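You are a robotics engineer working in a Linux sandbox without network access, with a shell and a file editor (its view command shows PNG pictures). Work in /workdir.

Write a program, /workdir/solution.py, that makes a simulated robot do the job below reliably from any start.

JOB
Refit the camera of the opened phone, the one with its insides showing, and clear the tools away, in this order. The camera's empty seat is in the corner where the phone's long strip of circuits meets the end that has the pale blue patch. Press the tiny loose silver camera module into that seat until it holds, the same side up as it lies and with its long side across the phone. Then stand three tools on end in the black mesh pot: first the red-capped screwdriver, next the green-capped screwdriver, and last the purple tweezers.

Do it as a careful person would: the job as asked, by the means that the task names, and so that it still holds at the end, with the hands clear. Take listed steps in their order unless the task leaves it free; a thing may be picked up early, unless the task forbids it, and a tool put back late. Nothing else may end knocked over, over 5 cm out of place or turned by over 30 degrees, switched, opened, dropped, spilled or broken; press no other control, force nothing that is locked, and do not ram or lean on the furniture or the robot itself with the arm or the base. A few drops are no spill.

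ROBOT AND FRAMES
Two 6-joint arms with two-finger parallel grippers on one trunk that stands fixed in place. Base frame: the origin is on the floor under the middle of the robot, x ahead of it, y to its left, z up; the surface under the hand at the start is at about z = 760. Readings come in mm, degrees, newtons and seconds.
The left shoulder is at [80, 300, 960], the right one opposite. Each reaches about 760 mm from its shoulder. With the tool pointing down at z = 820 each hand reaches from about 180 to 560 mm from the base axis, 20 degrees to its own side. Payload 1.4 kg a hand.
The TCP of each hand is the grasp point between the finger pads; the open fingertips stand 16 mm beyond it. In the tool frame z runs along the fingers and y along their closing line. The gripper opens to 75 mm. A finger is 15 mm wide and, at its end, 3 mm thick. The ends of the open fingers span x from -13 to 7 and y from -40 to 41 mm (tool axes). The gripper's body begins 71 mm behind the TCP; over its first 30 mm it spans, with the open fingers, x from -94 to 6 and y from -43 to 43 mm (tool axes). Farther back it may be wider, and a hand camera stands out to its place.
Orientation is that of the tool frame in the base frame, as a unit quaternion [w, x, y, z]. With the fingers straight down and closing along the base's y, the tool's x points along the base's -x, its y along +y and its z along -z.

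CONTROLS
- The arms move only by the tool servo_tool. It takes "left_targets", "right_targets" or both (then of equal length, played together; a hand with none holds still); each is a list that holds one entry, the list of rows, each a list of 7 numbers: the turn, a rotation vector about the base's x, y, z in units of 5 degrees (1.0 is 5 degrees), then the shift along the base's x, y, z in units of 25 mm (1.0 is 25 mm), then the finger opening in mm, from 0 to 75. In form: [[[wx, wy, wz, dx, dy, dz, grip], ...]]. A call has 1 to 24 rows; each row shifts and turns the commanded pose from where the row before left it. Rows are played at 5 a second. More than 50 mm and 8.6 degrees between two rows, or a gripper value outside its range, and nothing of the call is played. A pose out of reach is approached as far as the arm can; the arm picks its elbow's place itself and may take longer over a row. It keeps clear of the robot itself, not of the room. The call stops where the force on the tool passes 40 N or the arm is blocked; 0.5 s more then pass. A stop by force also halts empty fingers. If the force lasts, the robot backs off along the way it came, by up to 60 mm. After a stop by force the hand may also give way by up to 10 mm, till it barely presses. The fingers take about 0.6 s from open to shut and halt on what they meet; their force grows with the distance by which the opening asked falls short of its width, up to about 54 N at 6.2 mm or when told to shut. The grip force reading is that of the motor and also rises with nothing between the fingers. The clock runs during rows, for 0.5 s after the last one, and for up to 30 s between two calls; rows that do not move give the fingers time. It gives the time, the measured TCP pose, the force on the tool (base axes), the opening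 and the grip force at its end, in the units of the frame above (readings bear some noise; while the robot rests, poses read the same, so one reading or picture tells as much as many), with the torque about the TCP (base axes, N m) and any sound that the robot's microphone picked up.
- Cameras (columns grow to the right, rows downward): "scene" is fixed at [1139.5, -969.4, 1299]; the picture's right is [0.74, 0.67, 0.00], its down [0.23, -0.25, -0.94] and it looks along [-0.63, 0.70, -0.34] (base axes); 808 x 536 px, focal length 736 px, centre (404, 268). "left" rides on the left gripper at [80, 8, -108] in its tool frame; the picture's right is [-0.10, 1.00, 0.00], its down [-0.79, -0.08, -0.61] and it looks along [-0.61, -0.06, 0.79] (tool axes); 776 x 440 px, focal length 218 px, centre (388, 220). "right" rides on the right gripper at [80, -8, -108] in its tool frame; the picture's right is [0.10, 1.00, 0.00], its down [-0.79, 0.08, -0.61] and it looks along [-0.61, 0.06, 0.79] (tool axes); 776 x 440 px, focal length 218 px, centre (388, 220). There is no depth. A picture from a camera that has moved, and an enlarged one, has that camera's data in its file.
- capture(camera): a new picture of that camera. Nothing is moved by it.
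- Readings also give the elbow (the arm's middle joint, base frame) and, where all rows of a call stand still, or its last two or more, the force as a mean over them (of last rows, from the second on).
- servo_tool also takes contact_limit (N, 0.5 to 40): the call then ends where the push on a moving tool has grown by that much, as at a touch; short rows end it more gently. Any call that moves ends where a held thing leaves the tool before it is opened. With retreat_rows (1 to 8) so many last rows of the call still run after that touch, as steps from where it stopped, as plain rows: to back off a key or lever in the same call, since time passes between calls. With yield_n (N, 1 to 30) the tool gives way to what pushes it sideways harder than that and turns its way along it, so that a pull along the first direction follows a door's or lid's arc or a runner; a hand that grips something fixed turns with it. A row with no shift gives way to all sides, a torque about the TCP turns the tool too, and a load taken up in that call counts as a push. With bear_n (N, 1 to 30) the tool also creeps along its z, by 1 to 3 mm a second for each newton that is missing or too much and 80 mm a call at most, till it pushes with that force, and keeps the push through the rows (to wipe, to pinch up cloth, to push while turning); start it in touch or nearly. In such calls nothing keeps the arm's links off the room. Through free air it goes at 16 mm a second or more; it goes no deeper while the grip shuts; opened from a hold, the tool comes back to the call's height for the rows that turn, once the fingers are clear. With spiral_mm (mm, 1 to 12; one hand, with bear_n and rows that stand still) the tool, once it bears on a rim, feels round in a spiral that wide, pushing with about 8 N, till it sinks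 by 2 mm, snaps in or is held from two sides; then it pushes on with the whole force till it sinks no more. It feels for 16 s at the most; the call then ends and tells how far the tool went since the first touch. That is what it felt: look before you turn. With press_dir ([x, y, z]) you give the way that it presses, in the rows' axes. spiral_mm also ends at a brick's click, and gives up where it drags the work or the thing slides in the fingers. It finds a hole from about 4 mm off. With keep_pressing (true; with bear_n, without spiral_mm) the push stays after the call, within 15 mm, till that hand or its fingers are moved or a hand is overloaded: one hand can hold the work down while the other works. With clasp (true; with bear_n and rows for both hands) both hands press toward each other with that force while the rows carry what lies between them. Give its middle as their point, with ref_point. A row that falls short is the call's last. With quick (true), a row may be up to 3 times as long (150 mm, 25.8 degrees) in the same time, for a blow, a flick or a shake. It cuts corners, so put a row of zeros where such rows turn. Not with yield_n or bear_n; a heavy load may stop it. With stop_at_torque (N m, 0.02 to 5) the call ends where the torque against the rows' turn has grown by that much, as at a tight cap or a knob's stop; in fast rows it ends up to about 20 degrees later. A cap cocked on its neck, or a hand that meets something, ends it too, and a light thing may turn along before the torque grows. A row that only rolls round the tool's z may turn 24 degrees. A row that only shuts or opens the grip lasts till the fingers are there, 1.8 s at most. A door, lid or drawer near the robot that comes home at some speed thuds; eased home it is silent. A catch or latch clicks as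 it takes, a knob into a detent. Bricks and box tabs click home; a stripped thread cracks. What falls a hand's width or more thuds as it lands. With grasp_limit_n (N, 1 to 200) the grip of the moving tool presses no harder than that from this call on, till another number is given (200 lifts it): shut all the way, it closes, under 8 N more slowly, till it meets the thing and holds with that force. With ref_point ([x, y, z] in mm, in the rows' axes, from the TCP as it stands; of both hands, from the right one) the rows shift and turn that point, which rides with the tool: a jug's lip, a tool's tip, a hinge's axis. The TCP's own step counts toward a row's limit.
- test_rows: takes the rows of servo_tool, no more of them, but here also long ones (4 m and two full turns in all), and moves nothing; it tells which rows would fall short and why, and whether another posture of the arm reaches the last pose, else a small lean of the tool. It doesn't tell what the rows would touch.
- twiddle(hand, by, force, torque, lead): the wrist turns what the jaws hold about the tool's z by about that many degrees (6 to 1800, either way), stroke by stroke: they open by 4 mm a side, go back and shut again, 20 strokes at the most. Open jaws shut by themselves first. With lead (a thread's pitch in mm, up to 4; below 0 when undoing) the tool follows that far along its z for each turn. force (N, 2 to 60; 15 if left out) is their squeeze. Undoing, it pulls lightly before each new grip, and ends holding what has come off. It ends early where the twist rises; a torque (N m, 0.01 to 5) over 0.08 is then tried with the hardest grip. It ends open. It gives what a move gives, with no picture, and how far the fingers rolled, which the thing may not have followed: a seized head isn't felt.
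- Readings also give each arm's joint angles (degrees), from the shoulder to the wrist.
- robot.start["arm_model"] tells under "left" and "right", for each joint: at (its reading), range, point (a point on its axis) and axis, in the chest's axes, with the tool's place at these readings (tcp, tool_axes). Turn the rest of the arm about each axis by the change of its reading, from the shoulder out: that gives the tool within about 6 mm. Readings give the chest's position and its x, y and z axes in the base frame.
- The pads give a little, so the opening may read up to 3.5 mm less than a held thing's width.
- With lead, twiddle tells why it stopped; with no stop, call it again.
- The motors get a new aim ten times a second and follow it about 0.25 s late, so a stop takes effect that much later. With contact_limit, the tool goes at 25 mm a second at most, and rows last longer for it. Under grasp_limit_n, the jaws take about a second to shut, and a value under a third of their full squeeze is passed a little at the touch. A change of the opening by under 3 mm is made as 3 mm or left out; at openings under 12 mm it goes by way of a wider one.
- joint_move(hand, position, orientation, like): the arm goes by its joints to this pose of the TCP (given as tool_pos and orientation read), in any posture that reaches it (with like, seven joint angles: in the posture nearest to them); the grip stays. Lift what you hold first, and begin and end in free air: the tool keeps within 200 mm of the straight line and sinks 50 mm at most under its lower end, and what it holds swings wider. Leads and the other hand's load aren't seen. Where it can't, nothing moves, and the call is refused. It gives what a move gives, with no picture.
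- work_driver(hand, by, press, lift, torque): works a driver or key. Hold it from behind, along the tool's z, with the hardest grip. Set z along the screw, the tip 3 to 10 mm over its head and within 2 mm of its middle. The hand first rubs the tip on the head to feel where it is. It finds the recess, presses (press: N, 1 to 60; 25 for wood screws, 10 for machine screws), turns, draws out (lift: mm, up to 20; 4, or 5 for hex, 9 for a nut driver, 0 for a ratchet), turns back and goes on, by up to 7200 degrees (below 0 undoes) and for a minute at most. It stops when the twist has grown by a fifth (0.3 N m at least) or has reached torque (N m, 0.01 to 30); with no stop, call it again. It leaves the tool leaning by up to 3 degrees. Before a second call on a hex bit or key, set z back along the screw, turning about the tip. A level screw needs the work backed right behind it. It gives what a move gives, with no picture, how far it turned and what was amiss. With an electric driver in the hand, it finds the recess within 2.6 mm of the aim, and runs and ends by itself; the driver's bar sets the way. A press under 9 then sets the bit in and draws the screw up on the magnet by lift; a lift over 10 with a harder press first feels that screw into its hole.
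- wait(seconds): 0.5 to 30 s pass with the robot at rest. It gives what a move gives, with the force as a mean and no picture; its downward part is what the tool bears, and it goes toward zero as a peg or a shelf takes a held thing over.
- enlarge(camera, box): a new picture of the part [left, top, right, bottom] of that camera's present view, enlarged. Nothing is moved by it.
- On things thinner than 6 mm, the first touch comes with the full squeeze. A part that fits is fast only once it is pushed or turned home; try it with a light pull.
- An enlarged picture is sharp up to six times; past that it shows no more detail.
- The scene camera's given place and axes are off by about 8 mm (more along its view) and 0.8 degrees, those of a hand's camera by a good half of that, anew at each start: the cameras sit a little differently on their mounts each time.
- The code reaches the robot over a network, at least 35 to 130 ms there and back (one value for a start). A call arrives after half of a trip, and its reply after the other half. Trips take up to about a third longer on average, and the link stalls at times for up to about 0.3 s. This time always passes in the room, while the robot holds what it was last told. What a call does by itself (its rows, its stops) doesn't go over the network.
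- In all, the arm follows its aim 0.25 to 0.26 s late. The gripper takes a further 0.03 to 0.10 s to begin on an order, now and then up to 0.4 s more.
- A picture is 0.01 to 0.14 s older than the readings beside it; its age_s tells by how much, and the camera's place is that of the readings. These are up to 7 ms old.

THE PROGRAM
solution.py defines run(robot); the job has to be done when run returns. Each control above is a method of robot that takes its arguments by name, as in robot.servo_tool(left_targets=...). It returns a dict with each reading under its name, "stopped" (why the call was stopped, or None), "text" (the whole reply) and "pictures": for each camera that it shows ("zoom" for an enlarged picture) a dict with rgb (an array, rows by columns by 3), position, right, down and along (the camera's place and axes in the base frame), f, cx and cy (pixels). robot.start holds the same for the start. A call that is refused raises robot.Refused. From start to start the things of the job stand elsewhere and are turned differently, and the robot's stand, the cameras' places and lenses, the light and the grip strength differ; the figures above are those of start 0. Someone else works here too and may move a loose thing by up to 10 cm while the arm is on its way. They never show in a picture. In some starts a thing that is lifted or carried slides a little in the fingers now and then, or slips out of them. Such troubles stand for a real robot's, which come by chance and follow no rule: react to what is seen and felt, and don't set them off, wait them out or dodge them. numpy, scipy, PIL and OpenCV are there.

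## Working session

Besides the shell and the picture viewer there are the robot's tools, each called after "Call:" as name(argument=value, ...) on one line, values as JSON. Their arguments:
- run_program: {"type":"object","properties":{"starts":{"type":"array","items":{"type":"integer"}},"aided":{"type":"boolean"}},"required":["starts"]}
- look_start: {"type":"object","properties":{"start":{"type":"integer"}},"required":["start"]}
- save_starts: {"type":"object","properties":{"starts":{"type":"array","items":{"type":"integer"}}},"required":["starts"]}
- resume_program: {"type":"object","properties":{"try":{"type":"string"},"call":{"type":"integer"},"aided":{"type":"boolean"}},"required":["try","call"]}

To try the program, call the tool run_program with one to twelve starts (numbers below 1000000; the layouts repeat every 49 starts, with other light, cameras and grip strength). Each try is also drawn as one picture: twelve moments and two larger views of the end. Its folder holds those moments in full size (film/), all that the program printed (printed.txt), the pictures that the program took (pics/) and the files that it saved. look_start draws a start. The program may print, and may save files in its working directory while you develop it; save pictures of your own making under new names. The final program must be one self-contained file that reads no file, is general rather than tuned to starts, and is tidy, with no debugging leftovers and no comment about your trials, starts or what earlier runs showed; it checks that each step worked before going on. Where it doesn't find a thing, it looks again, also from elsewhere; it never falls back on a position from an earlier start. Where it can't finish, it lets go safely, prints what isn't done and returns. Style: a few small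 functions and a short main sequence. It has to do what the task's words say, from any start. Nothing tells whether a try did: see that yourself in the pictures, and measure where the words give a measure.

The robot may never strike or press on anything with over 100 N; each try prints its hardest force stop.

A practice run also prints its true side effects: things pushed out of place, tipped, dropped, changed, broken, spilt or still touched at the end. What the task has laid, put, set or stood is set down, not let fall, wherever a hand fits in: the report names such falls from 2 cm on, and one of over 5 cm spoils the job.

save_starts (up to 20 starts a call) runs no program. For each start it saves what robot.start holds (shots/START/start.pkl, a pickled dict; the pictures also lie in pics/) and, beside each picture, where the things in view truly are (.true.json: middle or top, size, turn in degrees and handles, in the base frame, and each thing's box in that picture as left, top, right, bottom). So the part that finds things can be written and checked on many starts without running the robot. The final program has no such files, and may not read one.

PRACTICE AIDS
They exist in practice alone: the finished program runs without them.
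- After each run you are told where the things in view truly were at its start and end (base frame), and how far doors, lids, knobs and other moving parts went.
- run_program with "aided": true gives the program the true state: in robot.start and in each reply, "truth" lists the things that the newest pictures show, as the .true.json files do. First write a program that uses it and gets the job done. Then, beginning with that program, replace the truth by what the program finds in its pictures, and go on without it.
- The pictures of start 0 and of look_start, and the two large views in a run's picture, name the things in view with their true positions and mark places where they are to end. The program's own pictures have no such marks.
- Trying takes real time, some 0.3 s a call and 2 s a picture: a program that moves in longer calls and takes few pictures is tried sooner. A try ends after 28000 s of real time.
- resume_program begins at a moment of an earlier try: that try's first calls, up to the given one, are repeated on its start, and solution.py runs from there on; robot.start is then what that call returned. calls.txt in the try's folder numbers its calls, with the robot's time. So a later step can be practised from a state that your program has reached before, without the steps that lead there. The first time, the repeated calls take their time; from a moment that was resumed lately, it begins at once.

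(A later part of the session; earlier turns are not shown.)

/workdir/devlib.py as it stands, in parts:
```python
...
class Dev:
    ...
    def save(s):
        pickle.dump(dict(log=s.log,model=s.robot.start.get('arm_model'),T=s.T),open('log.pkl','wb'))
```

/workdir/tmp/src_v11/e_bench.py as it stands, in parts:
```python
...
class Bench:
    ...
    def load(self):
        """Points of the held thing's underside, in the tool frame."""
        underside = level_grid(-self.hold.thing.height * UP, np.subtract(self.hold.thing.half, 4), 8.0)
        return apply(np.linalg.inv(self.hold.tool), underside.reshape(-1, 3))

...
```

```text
Trying again: the tool does not go into the pot
Not done: stand the red-capped screwdriver in the pot; stand the green-capped screwdriver in the pot; stand the purple tweezers in the pot

start 347: the program ran to its end; ended at 494 s after 348 calls; force stops 0; side effects: none; picture: runs/053_start347/film.png
truly, at the start (base frame, mm): opened phone middle [360.0, -139.0, 763.0], turned 34.0 degrees; red-capped screwdriver middle [428.0, -267.0, 766.0], turned 87.0 degrees; pen pot middle [566.0, -195.0, 809.0], turned -149.0 degrees; green-capped screwdriver middle [432.0, -310.0, 766.0], turned 87.0 degrees; purple tweezers middle [409.0, -369.0, 764.0], turned -176.0 degrees; steel pry card middle [413.0, -310.0, 760.0], turned -138.0 degrees; purple tweezers leg middle [412.0, -372.0, 764.0], turned to -0.0 degrees (shut 0.0, open 1.0); green swivel cap middle [493.0, -302.0, 770.0], turned to -2.9 degrees (shut 0.0, open 360.0); red swivel cap middle [489.0, -259.0, 770.0], turned to -2.9 degrees (shut 0.0, open 360.0); heating plate switch middle [413.0, -418.0, 780.0], turned to -11.0 degrees (shut -11.0,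 open 11.0); steel tweezers leg middle [498.0, -329.0, 763.0], turned to -0.0 degrees (shut 0.0, open 1.0); steel tweezers middle [493.0, -325.0, 763.0], turned -154.0 degrees; camera module middle [490.0, -170.0, 761.0], turned -82.0 degrees; tape roll middle [566.0, -370.0, 770.0], turned -160.0 degrees; bubble wrap middle [582.0, -366.0, 761.0], its own corners [[533.0, -314.0, 761.0], [527.0, -410.0, 761.0], [630.0, -418.0, 761.0], [637.0, -322.0, 761.0]], 100% lying open; screen heating plate middle [511.0, -494.0, 771.0], turned -93.0 degrees
truly, at the end (base frame, mm): opened phone middle [360.0, -139.0, 763.0], turned 35.0 degrees; red-capped screwdriver middle [581.0, -196.0, 813.0], turned 63.0 degrees; pen pot middle [576.0, -195.0, 809.0], turned -149.0 degrees; green-capped screwdriver middle [573.0, -206.0, 813.0], turned -101.0 degrees; purple tweezers middle [573.0, -195.0, 819.0], turned -178.0 degrees; steel pry card middle [413.0, -310.0, 760.0], turned -138.0 degrees; heating plate switch middle [413.0, -418.0, 780.0], turned to -11.0 degrees (shut -11.0, open 11.0); steel tweezers leg middle [498.0, -329.0, 763.0], turned to -0.0 degrees (shut 0.0, open 1.0); steel tweezers middle [493.0, -325.0, 763.0], turned -154.0 degrees; purple tweezers leg middle [575.0, -198.0, 821.0], turned to -0.0 degrees (shut 0.0, open 1.0); green swivel cap middle [608.0, -212.0, 864.0], turned to -17.1 degrees (shut 0.0, open 360.0); camera module middle [293.0, -163.0, 763.0], turned -145.0 degrees; white phone middle [456.0, 79.0, 765.0], turned -85.0 degrees; yellowed phone case middle [456.0, 79.0, 765.0], turned -85.0 degrees; tape roll middle [566.0, -370.0, 770.0], turned -160.0 degrees; red swivel cap middle [593.0, -163.0, 864.0], turned to 10.5 degrees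 (shut 0.0, open 360.0)
truly, parts that move: purple tweezers leg turns from 0 (shut) to 1 (open) degrees: -0 at the start, -0 to -0 on the way, -0 at the end; green swivel cap turns from 0 (shut) to 360 (open) degrees: -2.9 at the start, -17.1 to 3.4 on the way, -17.1 at the end; red swivel cap turns from 0 (shut) to 360 (open) degrees: -2.9 at the start, -8.6 to 12.1 on the way, 10.5 at the end; heating plate switch turns from -11 (shut) to 11 (open) degrees: -11 at the start, -11 to -11 on the way, -11 at the end; steel tweezers leg turns from 0 (shut) to 1 (open) degrees: -0 at the start, -0 to -0 on the way, -0 at the end; heating plate dial turns from 0 (shut) to 240 (open) degrees: 0 at the start, 0 to 0 on the way, 0 at the end; cracked black phone side key slides from 0 (shut) to 1 (open) mm: -0 at the start, -0 to -0 on the way, -0 at the end; white phone side key slides from 0 (shut) to 1 (open) mm: -0 at the start, -0 to -0 on the way, -0 at the end
The job is done.

start 348: the program ran to its end; ended at 491 s after 360 calls; force stops 0; side effects: none; picture: runs/053_start348/film.png
truly, at the start (base frame, mm): opened phone middle [328.0, -150.0, 763.0], turned 87.0 degrees; red-capped screwdriver middle [428.0, -267.0, 766.0], turned 87.0 degrees; pen pot middle [588.0, -185.0, 809.0], turned 89.0 degrees; green-capped screwdriver middle [432.0, -310.0, 766.0], turned 87.0 degrees; purple tweezers middle [553.0, -313.0, 766.0], turned 39.0 degrees; steel pry card middle [413.0, -310.0, 760.0], turned -138.0 degrees; green swivel cap middle [493.0, -302.0, 770.0], turned to -2.9 degrees (shut 0.0, open 360.0); red swivel cap middle [489.0, -259.0, 770.0], turned to -2.9 degrees (shut 0.0, open 360.0); heating plate switch middle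 [413.0, -418.0, 780.0], turned to -11.0 degrees (shut -11.0, open 11.0); steel tweezers leg middle [498.0, -329.0, 763.0], turned to -0.0 degrees (shut 0.0, open 1.0); steel tweezers middle [493.0, -325.0, 763.0], turned -154.0 degrees; purple tweezers leg middle [549.0, -313.0, 766.0], turned to -0.0 degrees (shut 0.0, open 1.0); opened phone side key middle [288.0, -188.0, 764.0], slid to -0.0 (shut 0.0, open 1.0); camera module middle [490.0, -170.0, 761.0], turned -82.0 degrees; tape roll middle [566.0, -370.0, 770.0], turned -160.0 degrees; bubble wrap middle [582.0, -366.0, 761.0], its own corners [[533.0, -314.0, 761.0], [527.0, -410.0, 761.0], [631.0, -418.0, 761.0], [637.0, -322.0, 761.0]], 100% lying open
truly, at the end (base frame, mm): opened phone middle [328.0, -150.0, 763.0], turned 87.0 degrees; red-capped screwdriver middle [599.0, -169.0, 820.0], turned 46.0 degrees; pen pot middle [589.0, -185.0, 809.0], turned 88.0 degrees; green-capped screwdriver middle [593.0, -186.0, 814.0], turned 6.0 degrees; purple tweezers middle [586.0, -184.0, 818.0], turned 177.0 degrees; steel pry card middle [412.0, -311.0, 760.0], turned -138.0 degrees; heating plate switch middle [413.0, -418.0, 780.0], turned to -11.0 degrees (shut -11.0, open 11.0); camera module middle [306.0, -218.0, 763.0], turned -92.0 degrees; steel tweezers leg middle [498.0, -329.0, 763.0], turned to -0.0 degrees (shut 0.0, open 1.0); steel tweezers middle [493.0, -325.0, 763.0], turned -154.0 degrees; white phone middle [456.0, 79.0, 765.0], turned -85.0 degrees; yellowed phone case middle [456.0, 79.0, 765.0], turned -85.0 degrees; purple tweezers leg middle [587.0, -187.0, 821.0], turned to -0.0 degrees (shut 0.0, open 1.0); green swivel cap middle [621.0, -205.0, 866.0], turned to -21.7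 degrees (shut 0.0, open 360.0); tape roll middle [566.0, -370.0, 770.0], turned -160.0 degrees; red swivel cap middle [609.0, -151.0, 878.0], turned to 1.0 degrees (shut 0.0, open 360.0)
truly, parts that move: green swivel cap turns from 0 (shut) to 360 (open) degrees: -2.9 at the start, -22.4 to -2.9 on the way, -21.7 at the end; red swivel cap turns from 0 (shut) to 360 (open) degrees: -2.9 at the start, -2.9 to 1.8 on the way, 1 at the end; heating plate switch turns from -11 (shut) to 11 (open) degrees: -11 at the start, -11 to -11 on the way, -11 at the end; steel tweezers leg turns from 0 (shut) to 1 (open) degrees: -0 at the start, -0 to -0 on the way, -0 at the end; purple tweezers leg turns from 0 (shut) to 1 (open) degrees: -0 at the start, -0 to 1.1 on the way, -0 at the end; opened phone side key slides from 0 (shut) to 1 (open) mm: -0 at the start, -0 to -0 on the way, -0 at the end; heating plate dial turns from 0 (shut) to 240 (open) degrees: 0 at the start, 0 to 0 on the way, 0 at the end; cracked black phone side key slides from 0 (shut) to 1 (open) mm: -0 at the start, -0 to -0 on the way, -0 at the end
The job is done.

start 349: the program ran to its end; ended at 591 s after 415 calls; force stops 0; side effects: none; picture: runs/053_start349/film.png
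truly, at the start (base frame, mm): opened phone middle [464.0, -142.0, 763.0], turned -83.0 degrees; red-capped screwdriver middle [478.0, -267.0, 766.0], turned 87.0 degrees; pen pot middle [649.0, -185.0, 809.0], turned -96.0 degrees; green-capped screwdriver middle [482.0, -310.0, 766.0], turned 87.0 degrees; purple tweezers middle [650.0, -269.0, 764.0], turned -3.0 degrees; steel pry card middle [463.0, -310.0, 760.0], turned -138.0 degrees; heating plate switch middle [463.0, -418.0, 780.0], turned to -11.0 degrees (shut -11.0, open 11.0); green swivel cap middle [543.0, -302.0, 770.0], turned to -2.9 degrees (shut 0.0, open 360.0); red swivel cap middle [539.0, -259.0, 770.0], turned to -2.9 degrees (shut 0.0, open 360.0); steel tweezers leg middle [548.0, -329.0, 763.0], turned to -0.0 degrees (shut 0.0, open 1.0); steel tweezers middle [543.0, -325.0, 763.0], turned -154.0 degrees; tape roll middle [616.0, -370.0, 770.0], turned -160.0 degrees; heating plate dial middle [464.0, -541.0, 788.0], turned to 0.0 degrees (shut 0.0, open 240.0); white phone middle [506.0, 79.0, 765.0], turned -85.0 degrees; yellowed phone case middle [506.0, 79.0, 765.0], turned -85.0 degrees; bubble wrap middle [632.0, -366.0, 761.0], its own corners [[583.0, -314.0, 761.0], [577.0, -410.0, 761.0], [680.0, -418.0, 761.0], [687.0, -322.0, 761.0]], 100% lying open
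truly, at the end (base frame, mm): opened phone middle [464.0, -142.0, 763.0], turned -83.0 degrees; red-capped screwdriver middle [659.0, -177.0, 816.0], turned 52.0 degrees; pen pot middle [650.0, -185.0, 809.0], turned -97.0 degrees; green-capped screwdriver middle [650.0, -186.0, 813.0], turned -43.0 degrees; purple tweezers middle [645.0, -189.0, 820.0], turned -163.0 degrees; steel pry card middle [463.0, -310.0, 760.0], turned -138.0 degrees; heating plate switch middle [463.0, -418.0, 780.0], turned to -11.0 degrees (shut -11.0, open 11.0); steel tweezers leg middle [548.0, -329.0, 763.0], turned to -0.0 degrees (shut 0.0, open 1.0); steel tweezers middle [543.0, -325.0, 763.0], turned -154.0 degrees; white phone middle [506.0, 79.0, 765.0], turned -85.0 degrees; yellowed phone case middle [506.0, 79.0, 765.0], turned -85.0 degrees; camera module middle [475.0, -72.0, 763.0], turned -81.0 degrees; heating plate dial middle [464.0, -541.0, 788.0], turned to 0.0 degrees (shut 0.0, open 240.0); tape roll middle [616.0, -370.0, 770.0], turned -160.0 degrees; purple tweezers leg middle [648.0, -191.0, 822.0], turned to -0.0 degrees (shut 0.0, open 1.0); used phone battery middle [400.0, -555.0, 762.0], turned -94.0 degrees
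truly, parts that move: heating plate switch turns from -11 (shut) to 11 (open) degrees: -11 at the start, -11 to -11 on the way, -11 at the end; green swivel cap turns from 0 (shut) to 360 (open) degrees: -2.9 at the start, -12.4 to -2.9 on the way, -6.6 at the end; red swivel cap turns from 0 (shut) to 360 (open) degrees: -2.9 at the start, -2.9 to 2.4 on the way, 2.3 at the end; steel tweezers leg turns from 0 (shut) to 1 (open) degrees: -0 at the start, -0 to -0 on the way, -0 at the end; heating plate dial turns from 0 (shut) to 240 (open) degrees: 0 at the start, 0 to 0 on the way, 0 at the end; white phone side key slides from 0 (shut) to 1 (open) mm: -0 at the start, -0 to -0 on the way, -0 at the end; purple tweezers leg turns from 0 (shut) to 1 (open) degrees: -0 at the start, -0 to -0 on the way, -0 at the end; cracked black phone side key slides from 0 (shut) to 1 (open) mm: -0 at the start, -0 to -0 on the way, -0 at the end
The job is done.

start 350: the program ran to its end; ended at 425 s after 299 calls; force stops 0; side effects: none; picture: runs/053_start350/film.png
truly, at the start (base frame, mm): opened phone middle [368.0, -156.0, 763.0], turned -44.0 degrees; red-capped screwdriver middle [428.0, -267.0, 766.0], turned 87.0 degrees; pen pot middle [591.0, -202.0, 809.0], turned -64.0 degrees; green-capped screwdriver middle [432.0, -310.0, 766.0], turned 87.0 degrees; purple tweezers middle [429.0, -377.0, 764.0], turned -173.0 degrees; steel pry card middle [413.0, -310.0, 760.0], turned -138.0 degrees; purple tweezers leg middle [432.0, -380.0, 764.0], turned to -0.0 degrees (shut 0.0, open 1.0); green swivel cap middle [493.0, -302.0, 770.0], turned to -2.9 degrees (shut 0.0, open 360.0); red swivel cap middle [489.0, -259.0, 770.0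], turned to -2.9 degrees (shut 0.0, open 360.0); heating plate switch middle [413.0, -418.0, 780.0], turned to -11.0 degrees (shut -11.0, open 11.0); steel tweezers leg middle [498.0, -329.0, 763.0], turned to -0.0 degrees (shut 0.0, open 1.0); steel tweezers middle [493.0, -325.0, 763.0], turned -154.0 degrees; camera module middle [490.0, -170.0, 761.0], turned -82.0 degrees; tape roll middle [566.0, -370.0, 770.0], turned -160.0 degrees; bubble wrap middle [582.0, -366.0, 761.0], its own corners [[533.0, -314.0, 761.0], [527.0, -410.0, 761.0], [630.0, -418.0, 761.0], [637.0, -322.0, 761.0]], 100% lying open; opened phone side key middle [365.0, -101.0, 764.0], slid to -0.0 (shut 0.0, open 1.0)
truly, at the end (base frame, mm): opened phone middle [369.0, -156.0, 763.0], turned -44.0 degrees; red-capped screwdriver middle [609.0, -184.0, 820.0], turned -2.0 degrees; pen pot middle [596.0, -201.0, 809.0], turned -65.0 degrees; green-capped screwdriver middle [602.0, -196.0, 813.0], turned 65.0 degrees; purple tweezers middle [595.0, -195.0, 817.0], turned -161.0 degrees; steel pry card middle [413.0, -310.0, 760.0], turned -138.0 degrees; heating plate switch middle [413.0, -418.0, 780.0], turned to -11.0 degrees (shut -11.0, open 11.0); steel tweezers leg middle [498.0, -329.0, 763.0], turned to -0.0 degrees (shut 0.0, open 1.0); steel tweezers middle [493.0, -325.0, 763.0], turned -154.0 degrees; white phone middle [456.0, 79.0, 765.0], turned -85.0 degrees; yellowed phone case middle [456.0, 79.0, 765.0], turned -85.0 degrees; green swivel cap middle [626.0, -222.0, 864.0], turned to -7.5 degrees (shut 0.0, open 360.0); tape roll middle [566.0, -370.0, 770.0], turned -160.0 degrees; purple tweezers leg middle [596.0, -197.0, 820.0], turned to -0.0 degrees (shut 0.0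, open 1.0); red swivel cap middle [618.0, -169.0, 880.0], turned to 8.0 degrees (shut 0.0, open 360.0); opened phone side key middle [366.0, -101.0, 764.0], slid to -0.0 (shut 0.0, open 1.0)
truly, parts that move: purple tweezers leg turns from 0 (shut) to 1 (open) degrees: -0 at the start, -0 to -0 on the way, -0 at the end; green swivel cap turns from 0 (shut) to 360 (open) degrees: -2.9 at the start, -7.5 to 6.4 on the way, -7.5 at the end; red swivel cap turns from 0 (shut) to 360 (open) degrees: -2.9 at the start, -2.9 to 8.3 on the way, 8 at the end; heating plate switch turns from -11 (shut) to 11 (open) degrees: -11 at the start, -11 to -11 on the way, -11 at the end; steel tweezers leg turns from 0 (shut) to 1 (open) degrees: -0 at the start, -0 to -0 on the way, -0 at the end; opened phone side key slides from 0 (shut) to 1 (open) mm: -0 at the start, -0 to -0 on the way, -0 at the end; heating plate dial turns from 0 (shut) to 240 (open) degrees: 0 at the start, 0 to 0 on the way, 0 at the end; cracked black phone side key slides from 0 (shut) to 1 (open) mm: -0 at the start, -0 to -0 on the way, -0 at the end
The job is done.

start 351: the program ran to its end; ended at 537 s after 370 calls; force stops 0; side effects: none; picture: runs/053_start351/film.png
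truly, at the start (base frame, mm): opened phone middle [440.0, -205.0, 763.0], turned 102.0 degrees; red-capped screwdriver middle [478.0, -317.0, 766.0], turned 87.0 degrees; pen pot middle [629.0, -153.0, 809.0], turned -99.0 degrees; green-capped screwdriver middle [482.0, -360.0, 766.0], turned 87.0 degrees; purple tweezers middle [603.0, -363.0, 766.0], turned 39.0 degrees; opened phone side key middle [411.0, -252.0, 764.0], slid to -0.0 (shut 0.0, open 1.0); steel pry card middle [463.0, -360.0, 760.0], turned -138.0 degrees; red swivel cap middle [539.0, -309.0, 770.0], turned to -2.9 degrees (shut 0.0, open 360.0); green swivel cap middle [543.0, -352.0, 770.0], turned to -2.9 degrees (shut 0.0, open 360.0); camera module middle [540.0, -220.0, 761.0], turned -82.0 degrees; heating plate switch middle [463.0, -468.0, 780.0], turned to -11.0 degrees (shut -11.0, open 11.0); steel tweezers leg middle [548.0, -379.0, 763.0], turned to -0.0 degrees (shut 0.0, open 1.0); steel tweezers middle [543.0, -375.0, 763.0], turned -154.0 degrees; purple tweezers leg middle [599.0, -363.0, 766.0], turned to -0.0 degrees (shut 0.0, open 1.0); tape roll middle [616.0, -420.0, 770.0], turned -160.0 degrees; bubble wrap middle [632.0, -416.0, 761.0], its own corners [[583.0, -364.0, 761.0], [577.0, -460.0, 761.0], [681.0, -468.0, 761.0], [687.0, -372.0, 761.0]], 100% lying open
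truly, at the end (base frame, mm): opened phone middle [440.0, -205.0, 763.0], turned 102.0 degrees; red-capped screwdriver middle [639.0, -142.0, 818.0], turned 91.0 degrees; pen pot middle [629.0, -153.0, 809.0], turned -100.0 degrees; green-capped screwdriver middle [630.0, -151.0, 813.0], turned -128.0 degrees; purple tweezers middle [624.0, -154.0, 820.0], turned -150.0 degrees; opened phone side key middle [411.0, -252.0, 764.0], slid to -0.0 (shut 0.0, open 1.0); camera module middle [436.0, -276.0, 763.0], turned -79.0 degrees; steel pry card middle [463.0, -361.0, 760.0], turned -138.0 degrees; heating plate switch middle [463.0, -468.0, 780.0], turned to -11.0 degrees (shut -11.0, open 11.0); steel tweezers leg middle [548.0, -379.0, 763.0], turned to -0.0 degrees (shut 0.0, open 1.0); steel tweezers middle [543.0, -375.0, 763.0], turned -154.0 degrees; purple tweezers leg middle [626.0, -156.0, 822.0], turned to -0.0 degrees (shut 0.0, open 1.0); white phone middle [506.0, 29.0, 765.0], turned -85.0 degrees; yellowed phone case middle [506.0, 29.0, 765.0], turned -85.0 degrees; cracked black phone middle [505.0, -54.0, 764.0], turned -88.0 degrees; tape roll middle [616.0, -420.0, 770.0], turned -160.0 degrees
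truly, parts that move: opened phone side key slides from 0 (shut) to 1 (open) mm: -0 at the start, -0 to -0 on the way, -0 at the end; red swivel cap turns from 0 (shut) to 360 (open) degrees: -2.9 at the start, -2.9 to 6.2 on the way, 5.7 at the end; green swivel cap turns from 0 (shut) to 360 (open) degrees: -2.9 at the start, -3.5 to 6.5 on the way, 1.5 at the end; heating plate switch turns from -11 (shut) to 11 (open) degrees: -11 at the start, -11 to -11 on the way, -11 at the end; steel tweezers leg turns from 0 (shut) to 1 (open) degrees: -0 at the start, -0 to -0 on the way, -0 at the end; purple tweezers leg turns from 0 (shut) to 1 (open) degrees: -0 at the start, -0 to 1.1 on the way, -0 at the end; heating plate dial turns from 0 (shut) to 240 (open) degrees: 0 at the start, 0 to 0 on the way, 0 at the end; cracked black phone side key slides from 0 (shut) to 1 (open) mm: -0 at the start, -0 to -0 on the way, -0 at the end
The job is done.

start 352: the program ran to its end; ended at 543 s after 392 calls; force stops 0; side effects: none; picture: runs/053_start352/film.png
truly, at the start (base frame, mm): opened phone middle [383.0, -153.0, 763.0], turned 54.0 degrees; red-capped screwdriver middle [428.0, -267.0, 766.0], turned 87.0 degrees; pen pot middle [584.0, -135.0, 809.0], turned 149.0 degrees; green-capped screwdriver middle [432.0, -310.0, 766.0], turned 87.0 degrees; purple tweezers middle [553.0, -313.0, 766.0], turned 39.0 degrees; steel pry card middle [413.0, -310.0, 760.0], turned -138.0 degrees; green swivel cap middle [493.0, -302.0, 770.0], turned to -2.9 degrees (shut 0.0, open 360.0); red swivel cap middle [489.0, -259.0, 770.0], turned to -2.9 degrees (shut 0.0, open 360.0); heating plate switch middle [413.0, -418.0, 780.0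], turned to -11.0 degrees (shut -11.0, open 11.0); steel tweezers leg middle [498.0, -329.0, 763.0], turned to -0.0 degrees (shut 0.0, open 1.0); steel tweezers middle [493.0, -325.0, 763.0], turned -154.0 degrees; purple tweezers leg middle [549.0, -313.0, 766.0], turned to -0.0 degrees (shut 0.0, open 1.0); camera module middle [490.0, -170.0, 761.0], turned -82.0 degrees; tape roll middle [566.0, -370.0, 770.0], turned -160.0 degrees; bubble wrap middle [582.0, -366.0, 761.0], its own corners [[533.0, -314.0, 761.0], [527.0, -410.0, 761.0], [631.0, -418.0, 761.0], [637.0, -322.0, 761.0]], 100% lying open; screen heating plate middle [511.0, -494.0, 771.0], turned -93.0 degrees
truly, at the end (base frame, mm): opened phone middle [383.0, -153.0, 763.0], turned 54.0 degrees; red-capped screwdriver middle [594.0, -120.0, 819.0], turned 63.0 degrees; pen pot middle [585.0, -135.0, 809.0], turned 149.0 degrees; green-capped screwdriver middle [590.0, -138.0, 815.0], turned -47.0 degrees; purple tweezers middle [585.0, -130.0, 817.0], turned -176.0 degrees; steel pry card middle [409.0, -313.0, 760.0], turned -137.0 degrees; heating plate switch middle [413.0, -418.0, 780.0], turned to -11.0 degrees (shut -11.0, open 11.0); steel tweezers leg middle [498.0, -329.0, 763.0], turned to -0.0 degrees (shut 0.0, open 1.0); steel tweezers middle [493.0, -325.0, 763.0], turned -154.0 degrees; camera module middle [327.0, -197.0, 763.0], turned -127.0 degrees; white phone middle [456.0, 79.0, 765.0], turned -85.0 degrees; yellowed phone case middle [456.0, 79.0, 765.0], turned -85.0 degrees; tape roll middle [566.0, -370.0, 770.0], turned -160.0 degrees; bubble wrap middle [582.0, -366.0, 761.0], its own corners [[533.0, -314.0, 761.0], [527.0, -410.0, 761.0], [631.0, -418.0, 761.0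], [637.0, -322.0, 761.0]], 100% lying open; purple tweezers leg middle [585.0, -133.0, 820.0], turned to 0.0 degrees (shut 0.0, open 1.0); green swivel cap middle [620.0, -146.0, 869.0], turned to 11.0 degrees (shut 0.0, open 360.0)
truly, parts that move: green swivel cap turns from 0 (shut) to 360 (open) degrees: -2.9 at the start, -3.7 to 11 on the way, 11 at the end; red swivel cap turns from 0 (shut) to 360 (open) degrees: -2.9 at the start, -2.9 to 7.8 on the way, 7.8 at the end; heating plate switch turns from -11 (shut) to 11 (open) degrees: -11 at the start, -11 to -11 on the way, -11 at the end; steel tweezers leg turns from 0 (shut) to 1 (open) degrees: -0 at the start, -0 to -0 on the way, -0 at the end; purple tweezers leg turns from 0 (shut) to 1 (open) degrees: -0 at the start, -0 to 1.1 on the way, 0 at the end; heating plate dial turns from 0 (shut) to 240 (open) degrees: 0 at the start, 0 to 0 on the way, 0 at the end; cracked black phone side key slides from 0 (shut) to 1 (open) mm: -0 at the start, -0 to -0 on the way, -0 at the end; white phone side key slides from 0 (shut) to 1 (open) mm: -0 at the start, -0 to -0 on the way, -0 at the end
Trying again: stopped in row 9 (right hand): the held thing left the tool
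The job is done.
```

```bash
cd /workdir
cmp solution.py tmp/final_v11.py && echo same; python - <<'E'
from PIL import Image, ImageDraw
import glob
fs=sorted(glob.glob('runs/053_start342/pics/*_scene.png'))
W=320;H=220
ims=[]
for f in fs:
    im=Image.open(f).convert('RGB').crop((330,230,620,430)).resize((W,H),Image.LANCZOS)
    ImageDraw.Draw(im).text((3,3),f.split('/')[-1],fill=(255,255,0))
    ims.append(im)
n=5
S=Image.new('RGB',(W*n,H*((len(ims)+n-1)//n)))
for i,im in enumerate(ims): S.paste(im,((i%n)*W,(i//n)*H))
S.save('tmp/a.png'); print(S.size)
E
```

```text
same
(1600, 1320)
```

View /workdir/tmp/a.png

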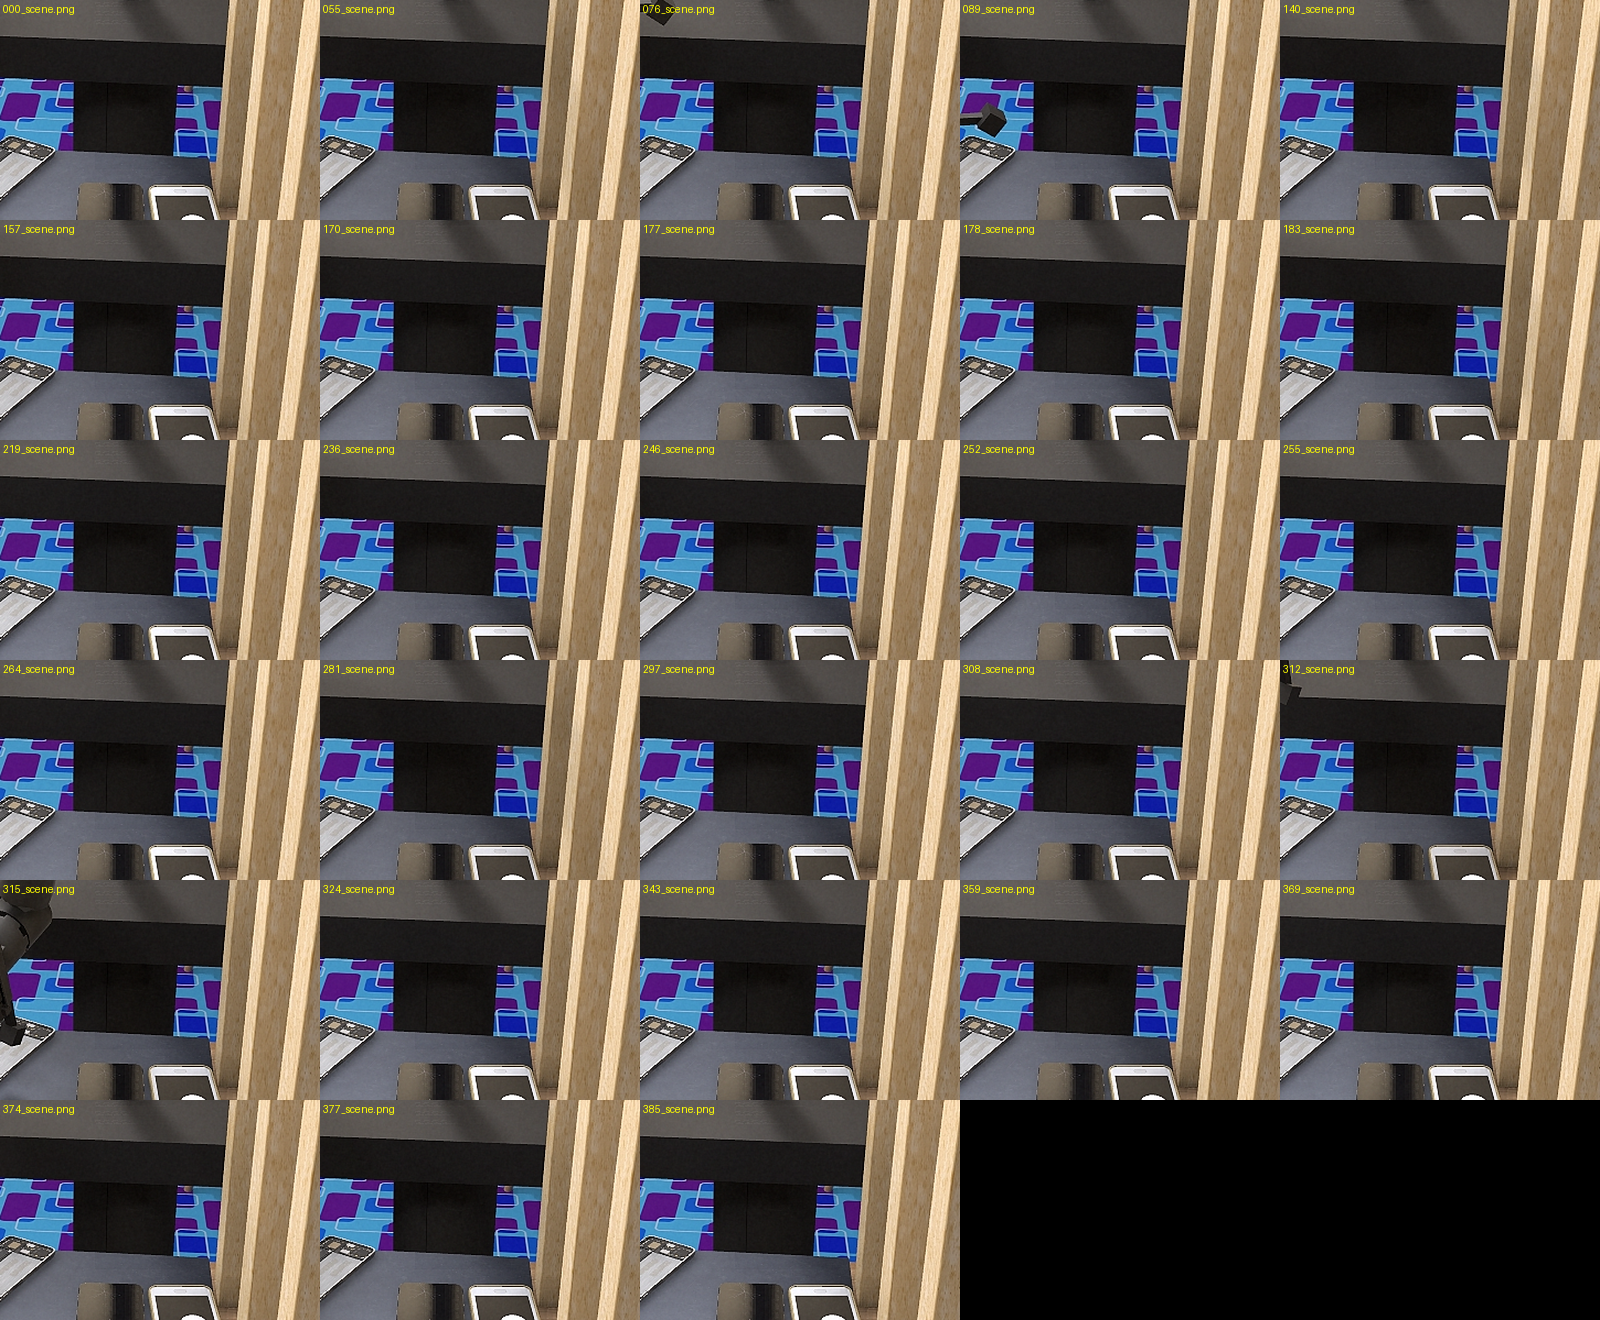

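```bash
cd /workdir; cat > scn.py <<'E'
# scn.py RUNDIR x,y,z half W cols first last : scene crops about a point
import sys,glob,json,numpy as np
from PIL import Image, ImageDraw
d=sys.argv[1]; p=np.array(eval(sys.argv[2]),float); half=float(sys.argv[3]); W=int(sys.argv[4]); n=int(sys.argv[5]); a,b=int(sys.argv[6]),int(sys.argv[7])
J=json.load(open(d+'/pics/000_scene.json'))
q=p-J['position']; z=q@J['along']; u=J['cx']+J['f']*(q@J['right'])/z; v=J['cy']+J['f']*(q@J['down'])/z; h=half*J['f']/z
ims=[]
for f in sorted(glob.glob(d+'/pics/*_scene.png'),key=lambda f:int(f.split('/')[-1].split('_')[0])):
    k=int(f.split('/')[-1].split('_')[0])
    if a<=k<=b:
        im=Image.open(f).convert('RGB').crop((int(u-h),int(v-h*.8),int(u+h),int(v+h*.8))).resize((W,int(W*.8)),Image.LANCZOS)
        ImageDraw.Draw(im).text((3,3),str(k),fill=(255,255,0)); ims.append(im)
H=int(W*.8); S=Image.new('RGB',(W*n,H*((len(ims)+n-1)//n)))
for i,im in enumerate(ims): S.paste(im,((i%n)*W,(i//n)*H))
S.save('tmp/a.png'); print(S.size)
E
python scn.py runs/053_start342 560,-170,820 150 320 4 140 236; sed -n 150,200p runs/053_start342/calls.txt | awk '{printf "%s %s %s|", $1,$2,substr($4,1,3)} END {print ""}'
```

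```text
(1280, 512)
150 214.6 cap|151 220.1 ser|152 222.1 ser|153 223.2 wai|154 223.4 cap|155 223.6 cap|156 226.0 ser|157 227.2 wai|158 227.3 cap|159 231.0 ser|160 232.1 wai|161 232.2 cap|162 234.2 ser|163 235.3 wai|164 235.5 cap|165 238.6 ser|166 239.7 wai|167 239.8 cap|168 249.5 ser|169 250.3 ser|170 254.6 ser|171 255.9 ser|172 256.7 ser|173 257.6 ser|174 258.4 ser|175 259.3 ser|176 260.1 ser|177 261.0 ser|178 261.8 ser|179 263.7 ser|180 265.1 ser|181 266.4 ser|182 267.4 ser|183 268.3 ser|184 270.1 ser|185 273.0 ser|186 274.1 wai|187 274.3 cap|188 274.4 cap|189 277.1 ser|190 278.3 wai|191 278.4 cap|192 281.1 ser|193 282.2 wai|194 282.4 cap|195 284.8 ser|196 286.0 wai|197 286.3 cap|198 288.4 ser|199 289.2 ser|200 290.4 wai|
```

View /workdir/tmp/a.png

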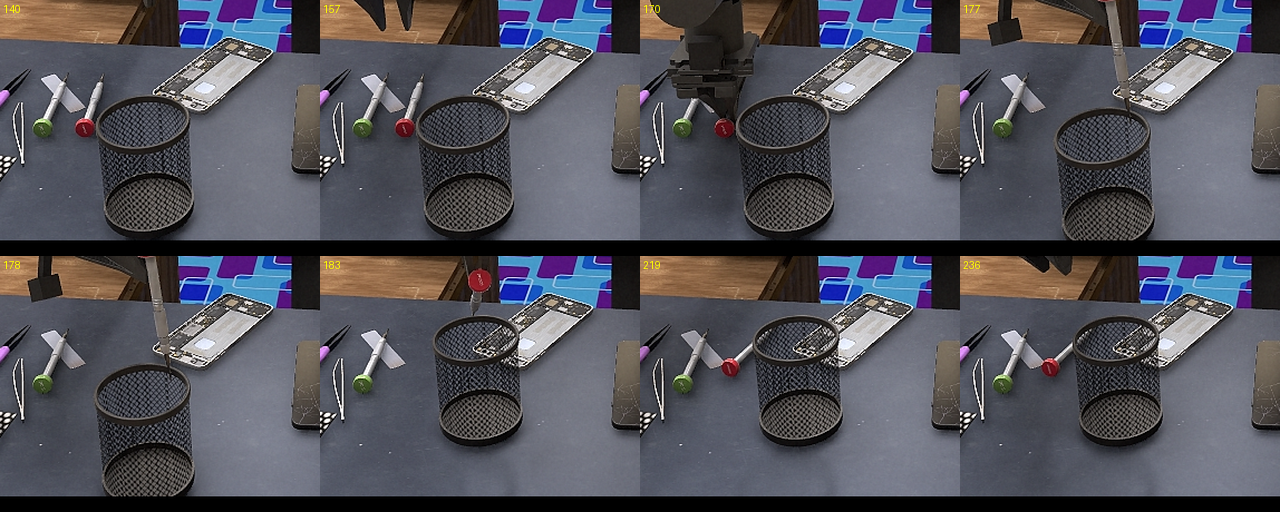

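```bash
cd /workdir; sed -n 122,156p runs/053_start342/calls.txt | awk '{printf "%s %s %s|", $1,$2,substr($4,1,3)} END {print ""}'; python - <<'E'
from PIL import Image
d='/workdir/runs/053_start342/pics/'
S=Image.new('RGB',(1500,560))
for i,f in enumerate(['170','177','183']):
    S.paste(Image.open(d+f+'_scene.png').convert('RGB').crop((100,200,400,536)).resize((500,560),Image.LANCZOS),(i*500,0))
S.save('/workdir/tmp/a.png')
E
ls runs/053_start342/pics | grep -v json | sed -n 26,42p | tr '\n' ' '
```

```text
122 177.4 cap|123 179.7 ser|124 180.8 wai|125 180.9 cap|126 183.4 ser|127 184.5 wai|128 184.7 cap|129 188.1 ser|130 190.8 ser|131 190.9 cap|132 193.0 ser|133 193.8 ser|134 195.0 wai|135 195.1 enl|136 196.2 ser|137 197.1 ser|138 197.9 ser|139 198.8 ser|140 200.7 ser|141 201.5 ser|142 203.2 ser|143 203.3 cap|144 206.2 ser|145 211.0 ser|146 212.6 ser|147 213.4 ser|148 214.3 ser|149 214.4 cap|150 214.6 cap|151 220.1 ser|152 222.1 ser|153 223.2 wai|154 223.4 cap|155 223.6 cap|156 226.0 ser|
111_zoom.png 120_zoom.png 134_zoom.png 139_right.png 140_scene.png 143_right.png 146_right.png 150_right.png 153_right.png 157_scene.png 161_zoom.png 170_scene.png 177_scene.png 178_scene.png 182_right.png 183_scene.png 186_right.png 
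```

View /workdir/tmp/a.png

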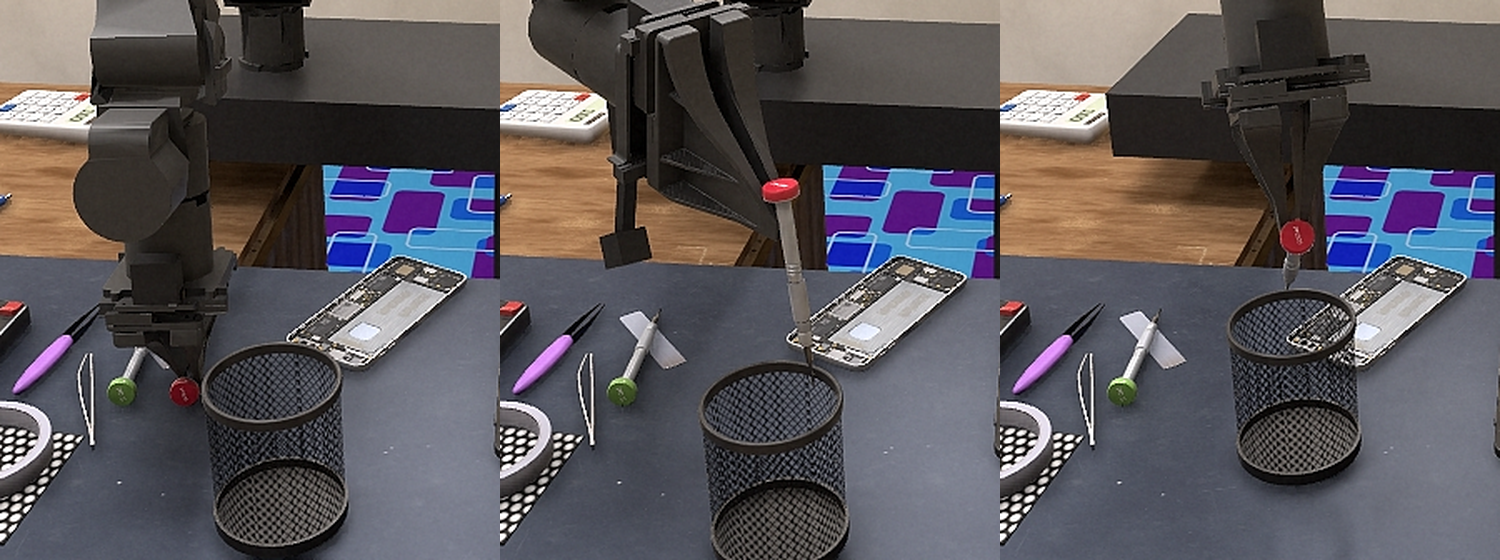

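```bash
cd /workdir; cat > solution.py <<'E'
def run(robot):
    r = robot.wait(seconds=0.5)
    print({k: r[k] for k in ("right_tool_pos", "right_orientation", "right_gripper_width", "right_gripper_force")})
    robot.enlarge(camera="right", box=[188, 60, 588, 287])
E
sed -n 1,200p src/a_geometry.py | grep -n "def way" -A16
```

```text
114:def way(start, goal, step=25.0):
115-    """Poses up to the goal: the TCP on a straight line, the wrist turning by the way its joints allow."""
116-    first, last, shift = joints_of(start), joints_of(goal), goal[:3, 3] - start[:3, 3]
117-    count = int(max(np.linalg.norm(shift) / step, np.abs(last - first).sum() / 7)) + 1
118-    shares = np.arange(1, count + 1) / count
119-    by_joints = [pose_of(first + share * (last - first)) for share in shares]
120-    straight = [pose(start[:3, 3] + share * shift, on_way[:3, :3]) for share, on_way in zip(shares, by_joints)]
121-    return straight if all(reachable(on_way, 0.5) for on_way in straight) else by_joints
122-
123-
```

Call:
resume_program(try="053_start342", call=148)

```text
start 342: the program ran to its end; ended at 216 s after 2 calls; force stops 0; side effects: driver red is still touched; picture: runs/054_start342/film.png
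truly, at the start (base frame, mm): opened phone middle [360.0, -143.0, 763.0], turned 155.0 degrees; red-capped screwdriver middle [428.0, -267.0, 766.0], turned 87.0 degrees; pen pot middle [593.0, -164.0, 809.0], turned 38.0 degrees; green-capped screwdriver middle [432.0, -310.0, 766.0], turned 87.0 degrees; purple tweezers middle [432.0, -372.0, 764.0], turned 173.0 degrees; steel pry card middle [413.0, -310.0, 760.0], turned -138.0 degrees; purple tweezers leg middle [434.0, -375.0, 764.0], turned to -0.0 degrees (shut 0.0, open 1.0); green swivel cap middle [493.0, -302.0, 770.0], turned to -2.9 degrees (shut 0.0, open 360.0); red swivel cap middle [489.0, -259.0, 770.0], turned to -2.9 degrees (shut 0.0, open 360.0); heating plate switch middle [413.0, -418.0, 780.0], turned to -11.0 degrees (shut -11.0, open 11.0); opened phone side key middle [380.0, -194.0, 764.0], slid to -0.0 (shut 0.0, open 1.0); steel tweezers leg middle [498.0, -329.0, 763.0], turned to -0.0 degrees (shut 0.0, open 1.0); steel tweezers middle [493.0, -325.0, 763.0], turned -154.0 degrees; camera module middle [490.0, -170.0, 761.0], turned -82.0 degrees; tape roll middle [566.0, -370.0, 770.0], turned -160.0 degrees; bubble wrap middle [582.0, -366.0, 761.0], its own corners [[533.0, -314.0, 761.0], [527.0, -410.0, 761.0], [630.0, -418.0, 761.0], [637.0, -322.0, 761.0]], 100% lying open
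truly, at the end (base frame, mm): opened phone middle [360.0, -143.0, 763.0], turned 155.0 degrees; red-capped screwdriver middle [612.0, -140.0, 928.0], turned 59.0 degrees; pen pot middle [613.0, -160.0, 809.0], turned 28.0 degrees; green-capped screwdriver middle [432.0, -310.0, 766.0], turned 87.0 degrees; purple tweezers middle [432.0, -372.0, 764.0], turned 173.0 degrees; red swivel cap middle [607.0, -147.0, 990.0], turned to 3.1 degrees (shut 0.0, open 360.0); white phone middle [456.0, 79.0, 765.0], turned -85.0 degrees; lid middle [580.0, 73.0, 852.0], turned 14.0 degrees; yellowed phone case middle [456.0, 79.0, 765.0], turned -85.0 degrees; green swivel cap middle [493.0, -302.0, 770.0], turned to -2.9 degrees (shut 0.0, open 360.0); steel tweezers middle [493.0, -325.0, 763.0], turned -154.0 degrees; steel tweezers leg middle [498.0, -329.0, 763.0], turned to -0.0 degrees (shut 0.0, open 1.0); alcohol bottle middle [580.0, 73.0, 808.0], turned 14.0 degrees; tape roll middle [566.0, -370.0, 770.0], turned -160.0 degrees; bubble wrap middle [582.0, -366.0, 761.0], its own corners [[533.0, -314.0, 761.0], [527.0, -410.0, 761.0], [630.0, -418.0, 761.0], [637.0, -322.0, 761.0]], 100% lying open; cracked black phone middle [455.0, -4.0, 764.0], turned -88.0 degrees
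truly, parts that move: purple tweezers leg turns from 0 (shut) to 1 (open) degrees: -0 at the start, -0 to -0 on the way, -0 at the end; green swivel cap turns from 0 (shut) to 360 (open) degrees: -2.9 at the start, -2.9 to -2.9 on the way, -2.9 at the end; red swivel cap turns from 0 (shut) to 360 (open) degrees: -2.9 at the start, -2.9 to 3.1 on the way, 3.1 at the end; heating plate switch turns from -11 (shut) to 11 (open) degrees: -11 at the start, -11 to -11 on the way, -11 at the end; opened phone side key slides from 0 (shut) to 1 (open) mm: -0 at the start, -0 to -0 on the way, -0 at the end; steel tweezers leg turns from 0 (shut) to 1 (open) degrees: -0 at the start, -0 to -0 on the way, -0 at the end; heating plate dial turns from 0 (shut) to 240 (open) degrees: 0 at the start, 0 to 0 on the way, 0 at the end
{'right_tool_pos': [594.7, -162.0, 973.8], 'right_orientation': [0.578, -0.344, 0.674, 0.306], 'right_gripper_width': 6.5, 'right_gripper_force': 35.1}
```

```bash
cd /workdir; cp tmp/final_v11.py solution.py
python scn.py runs/053_start346 700,-120,850 150 300 5 225 430; grep -c . runs/053_start346/calls.txt; sed -n 175,275p runs/053_start346/calls.txt | awk '{printf "%s %s %s|", $1,$2,substr($4,1,1)} END {print ""}'; sed -n 60,113p src/a_geometry.py
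```

```text
(1500, 960)
1104
175 246.8 e|176 248.0 s|177 248.8 s|178 249.6 s|179 250.3 s|180 252.2 s|181 254.8 s|182 257.3 s|183 260.3 s|184 261.5 s|185 262.6 s|186 263.7 w|187 263.8 e|188 265.5 s|189 270.1 s|190 271.2 w|191 271.2 c|192 271.3 c|193 274.1 s|194 275.2 w|195 275.3 c|196 278.3 s|197 279.4 w|198 279.4 c|199 282.5 s|200 283.6 w|201 283.7 c|202 286.5 s|203 287.6 w|204 288.6 w|205 288.8 c|206 291.9 s|207 295.3 s|208 295.4 c|209 297.4 s|210 298.5 w|211 298.6 e|212 299.6 s|213 300.4 s|214 301.2 s|215 302.0 s|216 302.8 s|217 303.6 s|218 305.4 s|219 306.2 s|220 308.2 s|221 308.2 c|222 310.7 s|223 312.3 w|224 315.3 s|225 316.4 w|226 316.4 c|227 316.5 c|228 319.3 s|229 320.4 w|230 320.5 c|231 323.5 s|232 324.6 w|233 324.6 c|234 326.7 s|235 327.7 w|236 328.8 w|237 328.9 c|238 331.5 s|239 332.6 w|240 332.6 c|241 335.9 s|242 341.1 s|243 342.1 s|244 342.2 c|245 344.2 s|246 345.4 s|247 346.5 w|248 347.6 w|249 347.6 e|250 348.7 s|251 349.5 s|252 350.3 s|253 351.1 s|254 353.1 s|255 353.9 s|256 355.9 s|257 356.0 c|258 358.0 s|259 363.3 s|260 364.1 s|261 364.9 s|262 365.0 c|263 366.0 s|264 367.6 w|265 367.7 c|266 368.7 s|267 370.3 w|268 370.4 c|269 371.7 s|270 373.3 w|271 373.4 c|272 373.5 c|273 385.0 s|274 386.4 s|275 391.0 s|


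def pointing(yaw=0.0, pitch=0.0, lean=0.0):
    """Fingers down, then pitched forward (away from the camera), leant sideways and turned by yaw."""
    return turn("ZXY", [yaw, lean, 180 - pitch])


def yaw_of(matrix):
    return np.degrees(np.arctan2(matrix[1, 0], matrix[0, 0]))


def bearing_of(place):
    """The direction in which the arm reaches out to the place."""
    return np.degrees(np.arctan2(place[1, 3] - ARM_BASE[1], place[0, 3] - ARM_BASE[0]))


def joints_of(tool):
    """Joint angles for a pose of the TCP; where the arm is too short, the elbow's is out of range."""
    x, _, z = tool[:3, :3].T
    wrist = apply(tool, -WRIST_TO_TCP) - ARM_BASE
    swing = np.arctan2(wrist[1], wrist[0])
    out, side = np.array([np.cos(swing), np.sin(swing), 0]), np.array([-np.sin(swing), np.cos(swing), 0])
    pitch = np.arctan2(z @ out, -z[2])
    reach = wrist @ out - SHOULDER - WRIST * np.sin(pitch)
    height = wrist[2] + WRIST * np.cos(pitch)
    cos_bend = (reach ** 2 + height ** 2 - UPPER_ARM ** 2 - FOREARM ** 2) / (2 * UPPER_ARM * FOREARM)
    bend = np.arccos(np.clip(cos_bend, -1, 1))
    lift = np.arctan2(reach, height) - np.arctan2(FOREARM * np.sin(bend), UPPER_ARM + FOREARM * np.cos(bend))
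    elbow = bend + np.radians(ELBOW_ZERO)
    back = -out * np.cos(pitch) - UP * np.sin(pitch)
    roll = np.arctan2(np.cross(back, x) @ z, back @ x)
    return np.degrees([swing, lift, elbow, np.pi - lift - elbow - pitch, np.arccos(np.clip(z @ side, -1, 1)), roll])


def pose_of(joints):
    swing, lift, elbow, flex, side, roll = joints
    pitch = 180 - lift - elbow - flex
    wrist = (turn("y", lift) @ UP * UPPER_ARM + turn("y", lift + elbow - ELBOW_ZERO) @ UP * FOREARM
             - turn("y", -pitch) @ UP * WRIST + [SHOULDER, 0, 0])
    rotation = turn("ZY", [swing, 180 - pitch]) @ turn("XZ", [side - 90, roll])
    return pose(ARM_BASE + turn("z", swing) @ wrist + rotation @ WRIST_TO_TCP, rotation)


def reachable(tool, margin=2.0):
    joints = joints_of(tool)
    return bool(np.all(joints > JOINT_RANGE[0] + margin) and np.all(joints < JOINT_RANGE[1] - margin))


def spin_between(start, goal):
    """The turn about the vertical from one pose of the hand to another, the way round that the wrist allows."""
    spin, by_joints = yaw_of(goal @ np.linalg.inv(start)), (joints_of(goal) - joints_of(start)) @ [1, 0, 0, 0, 0, -1]
    return spin + 360 * round((by_joints - spin) / 360)
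```

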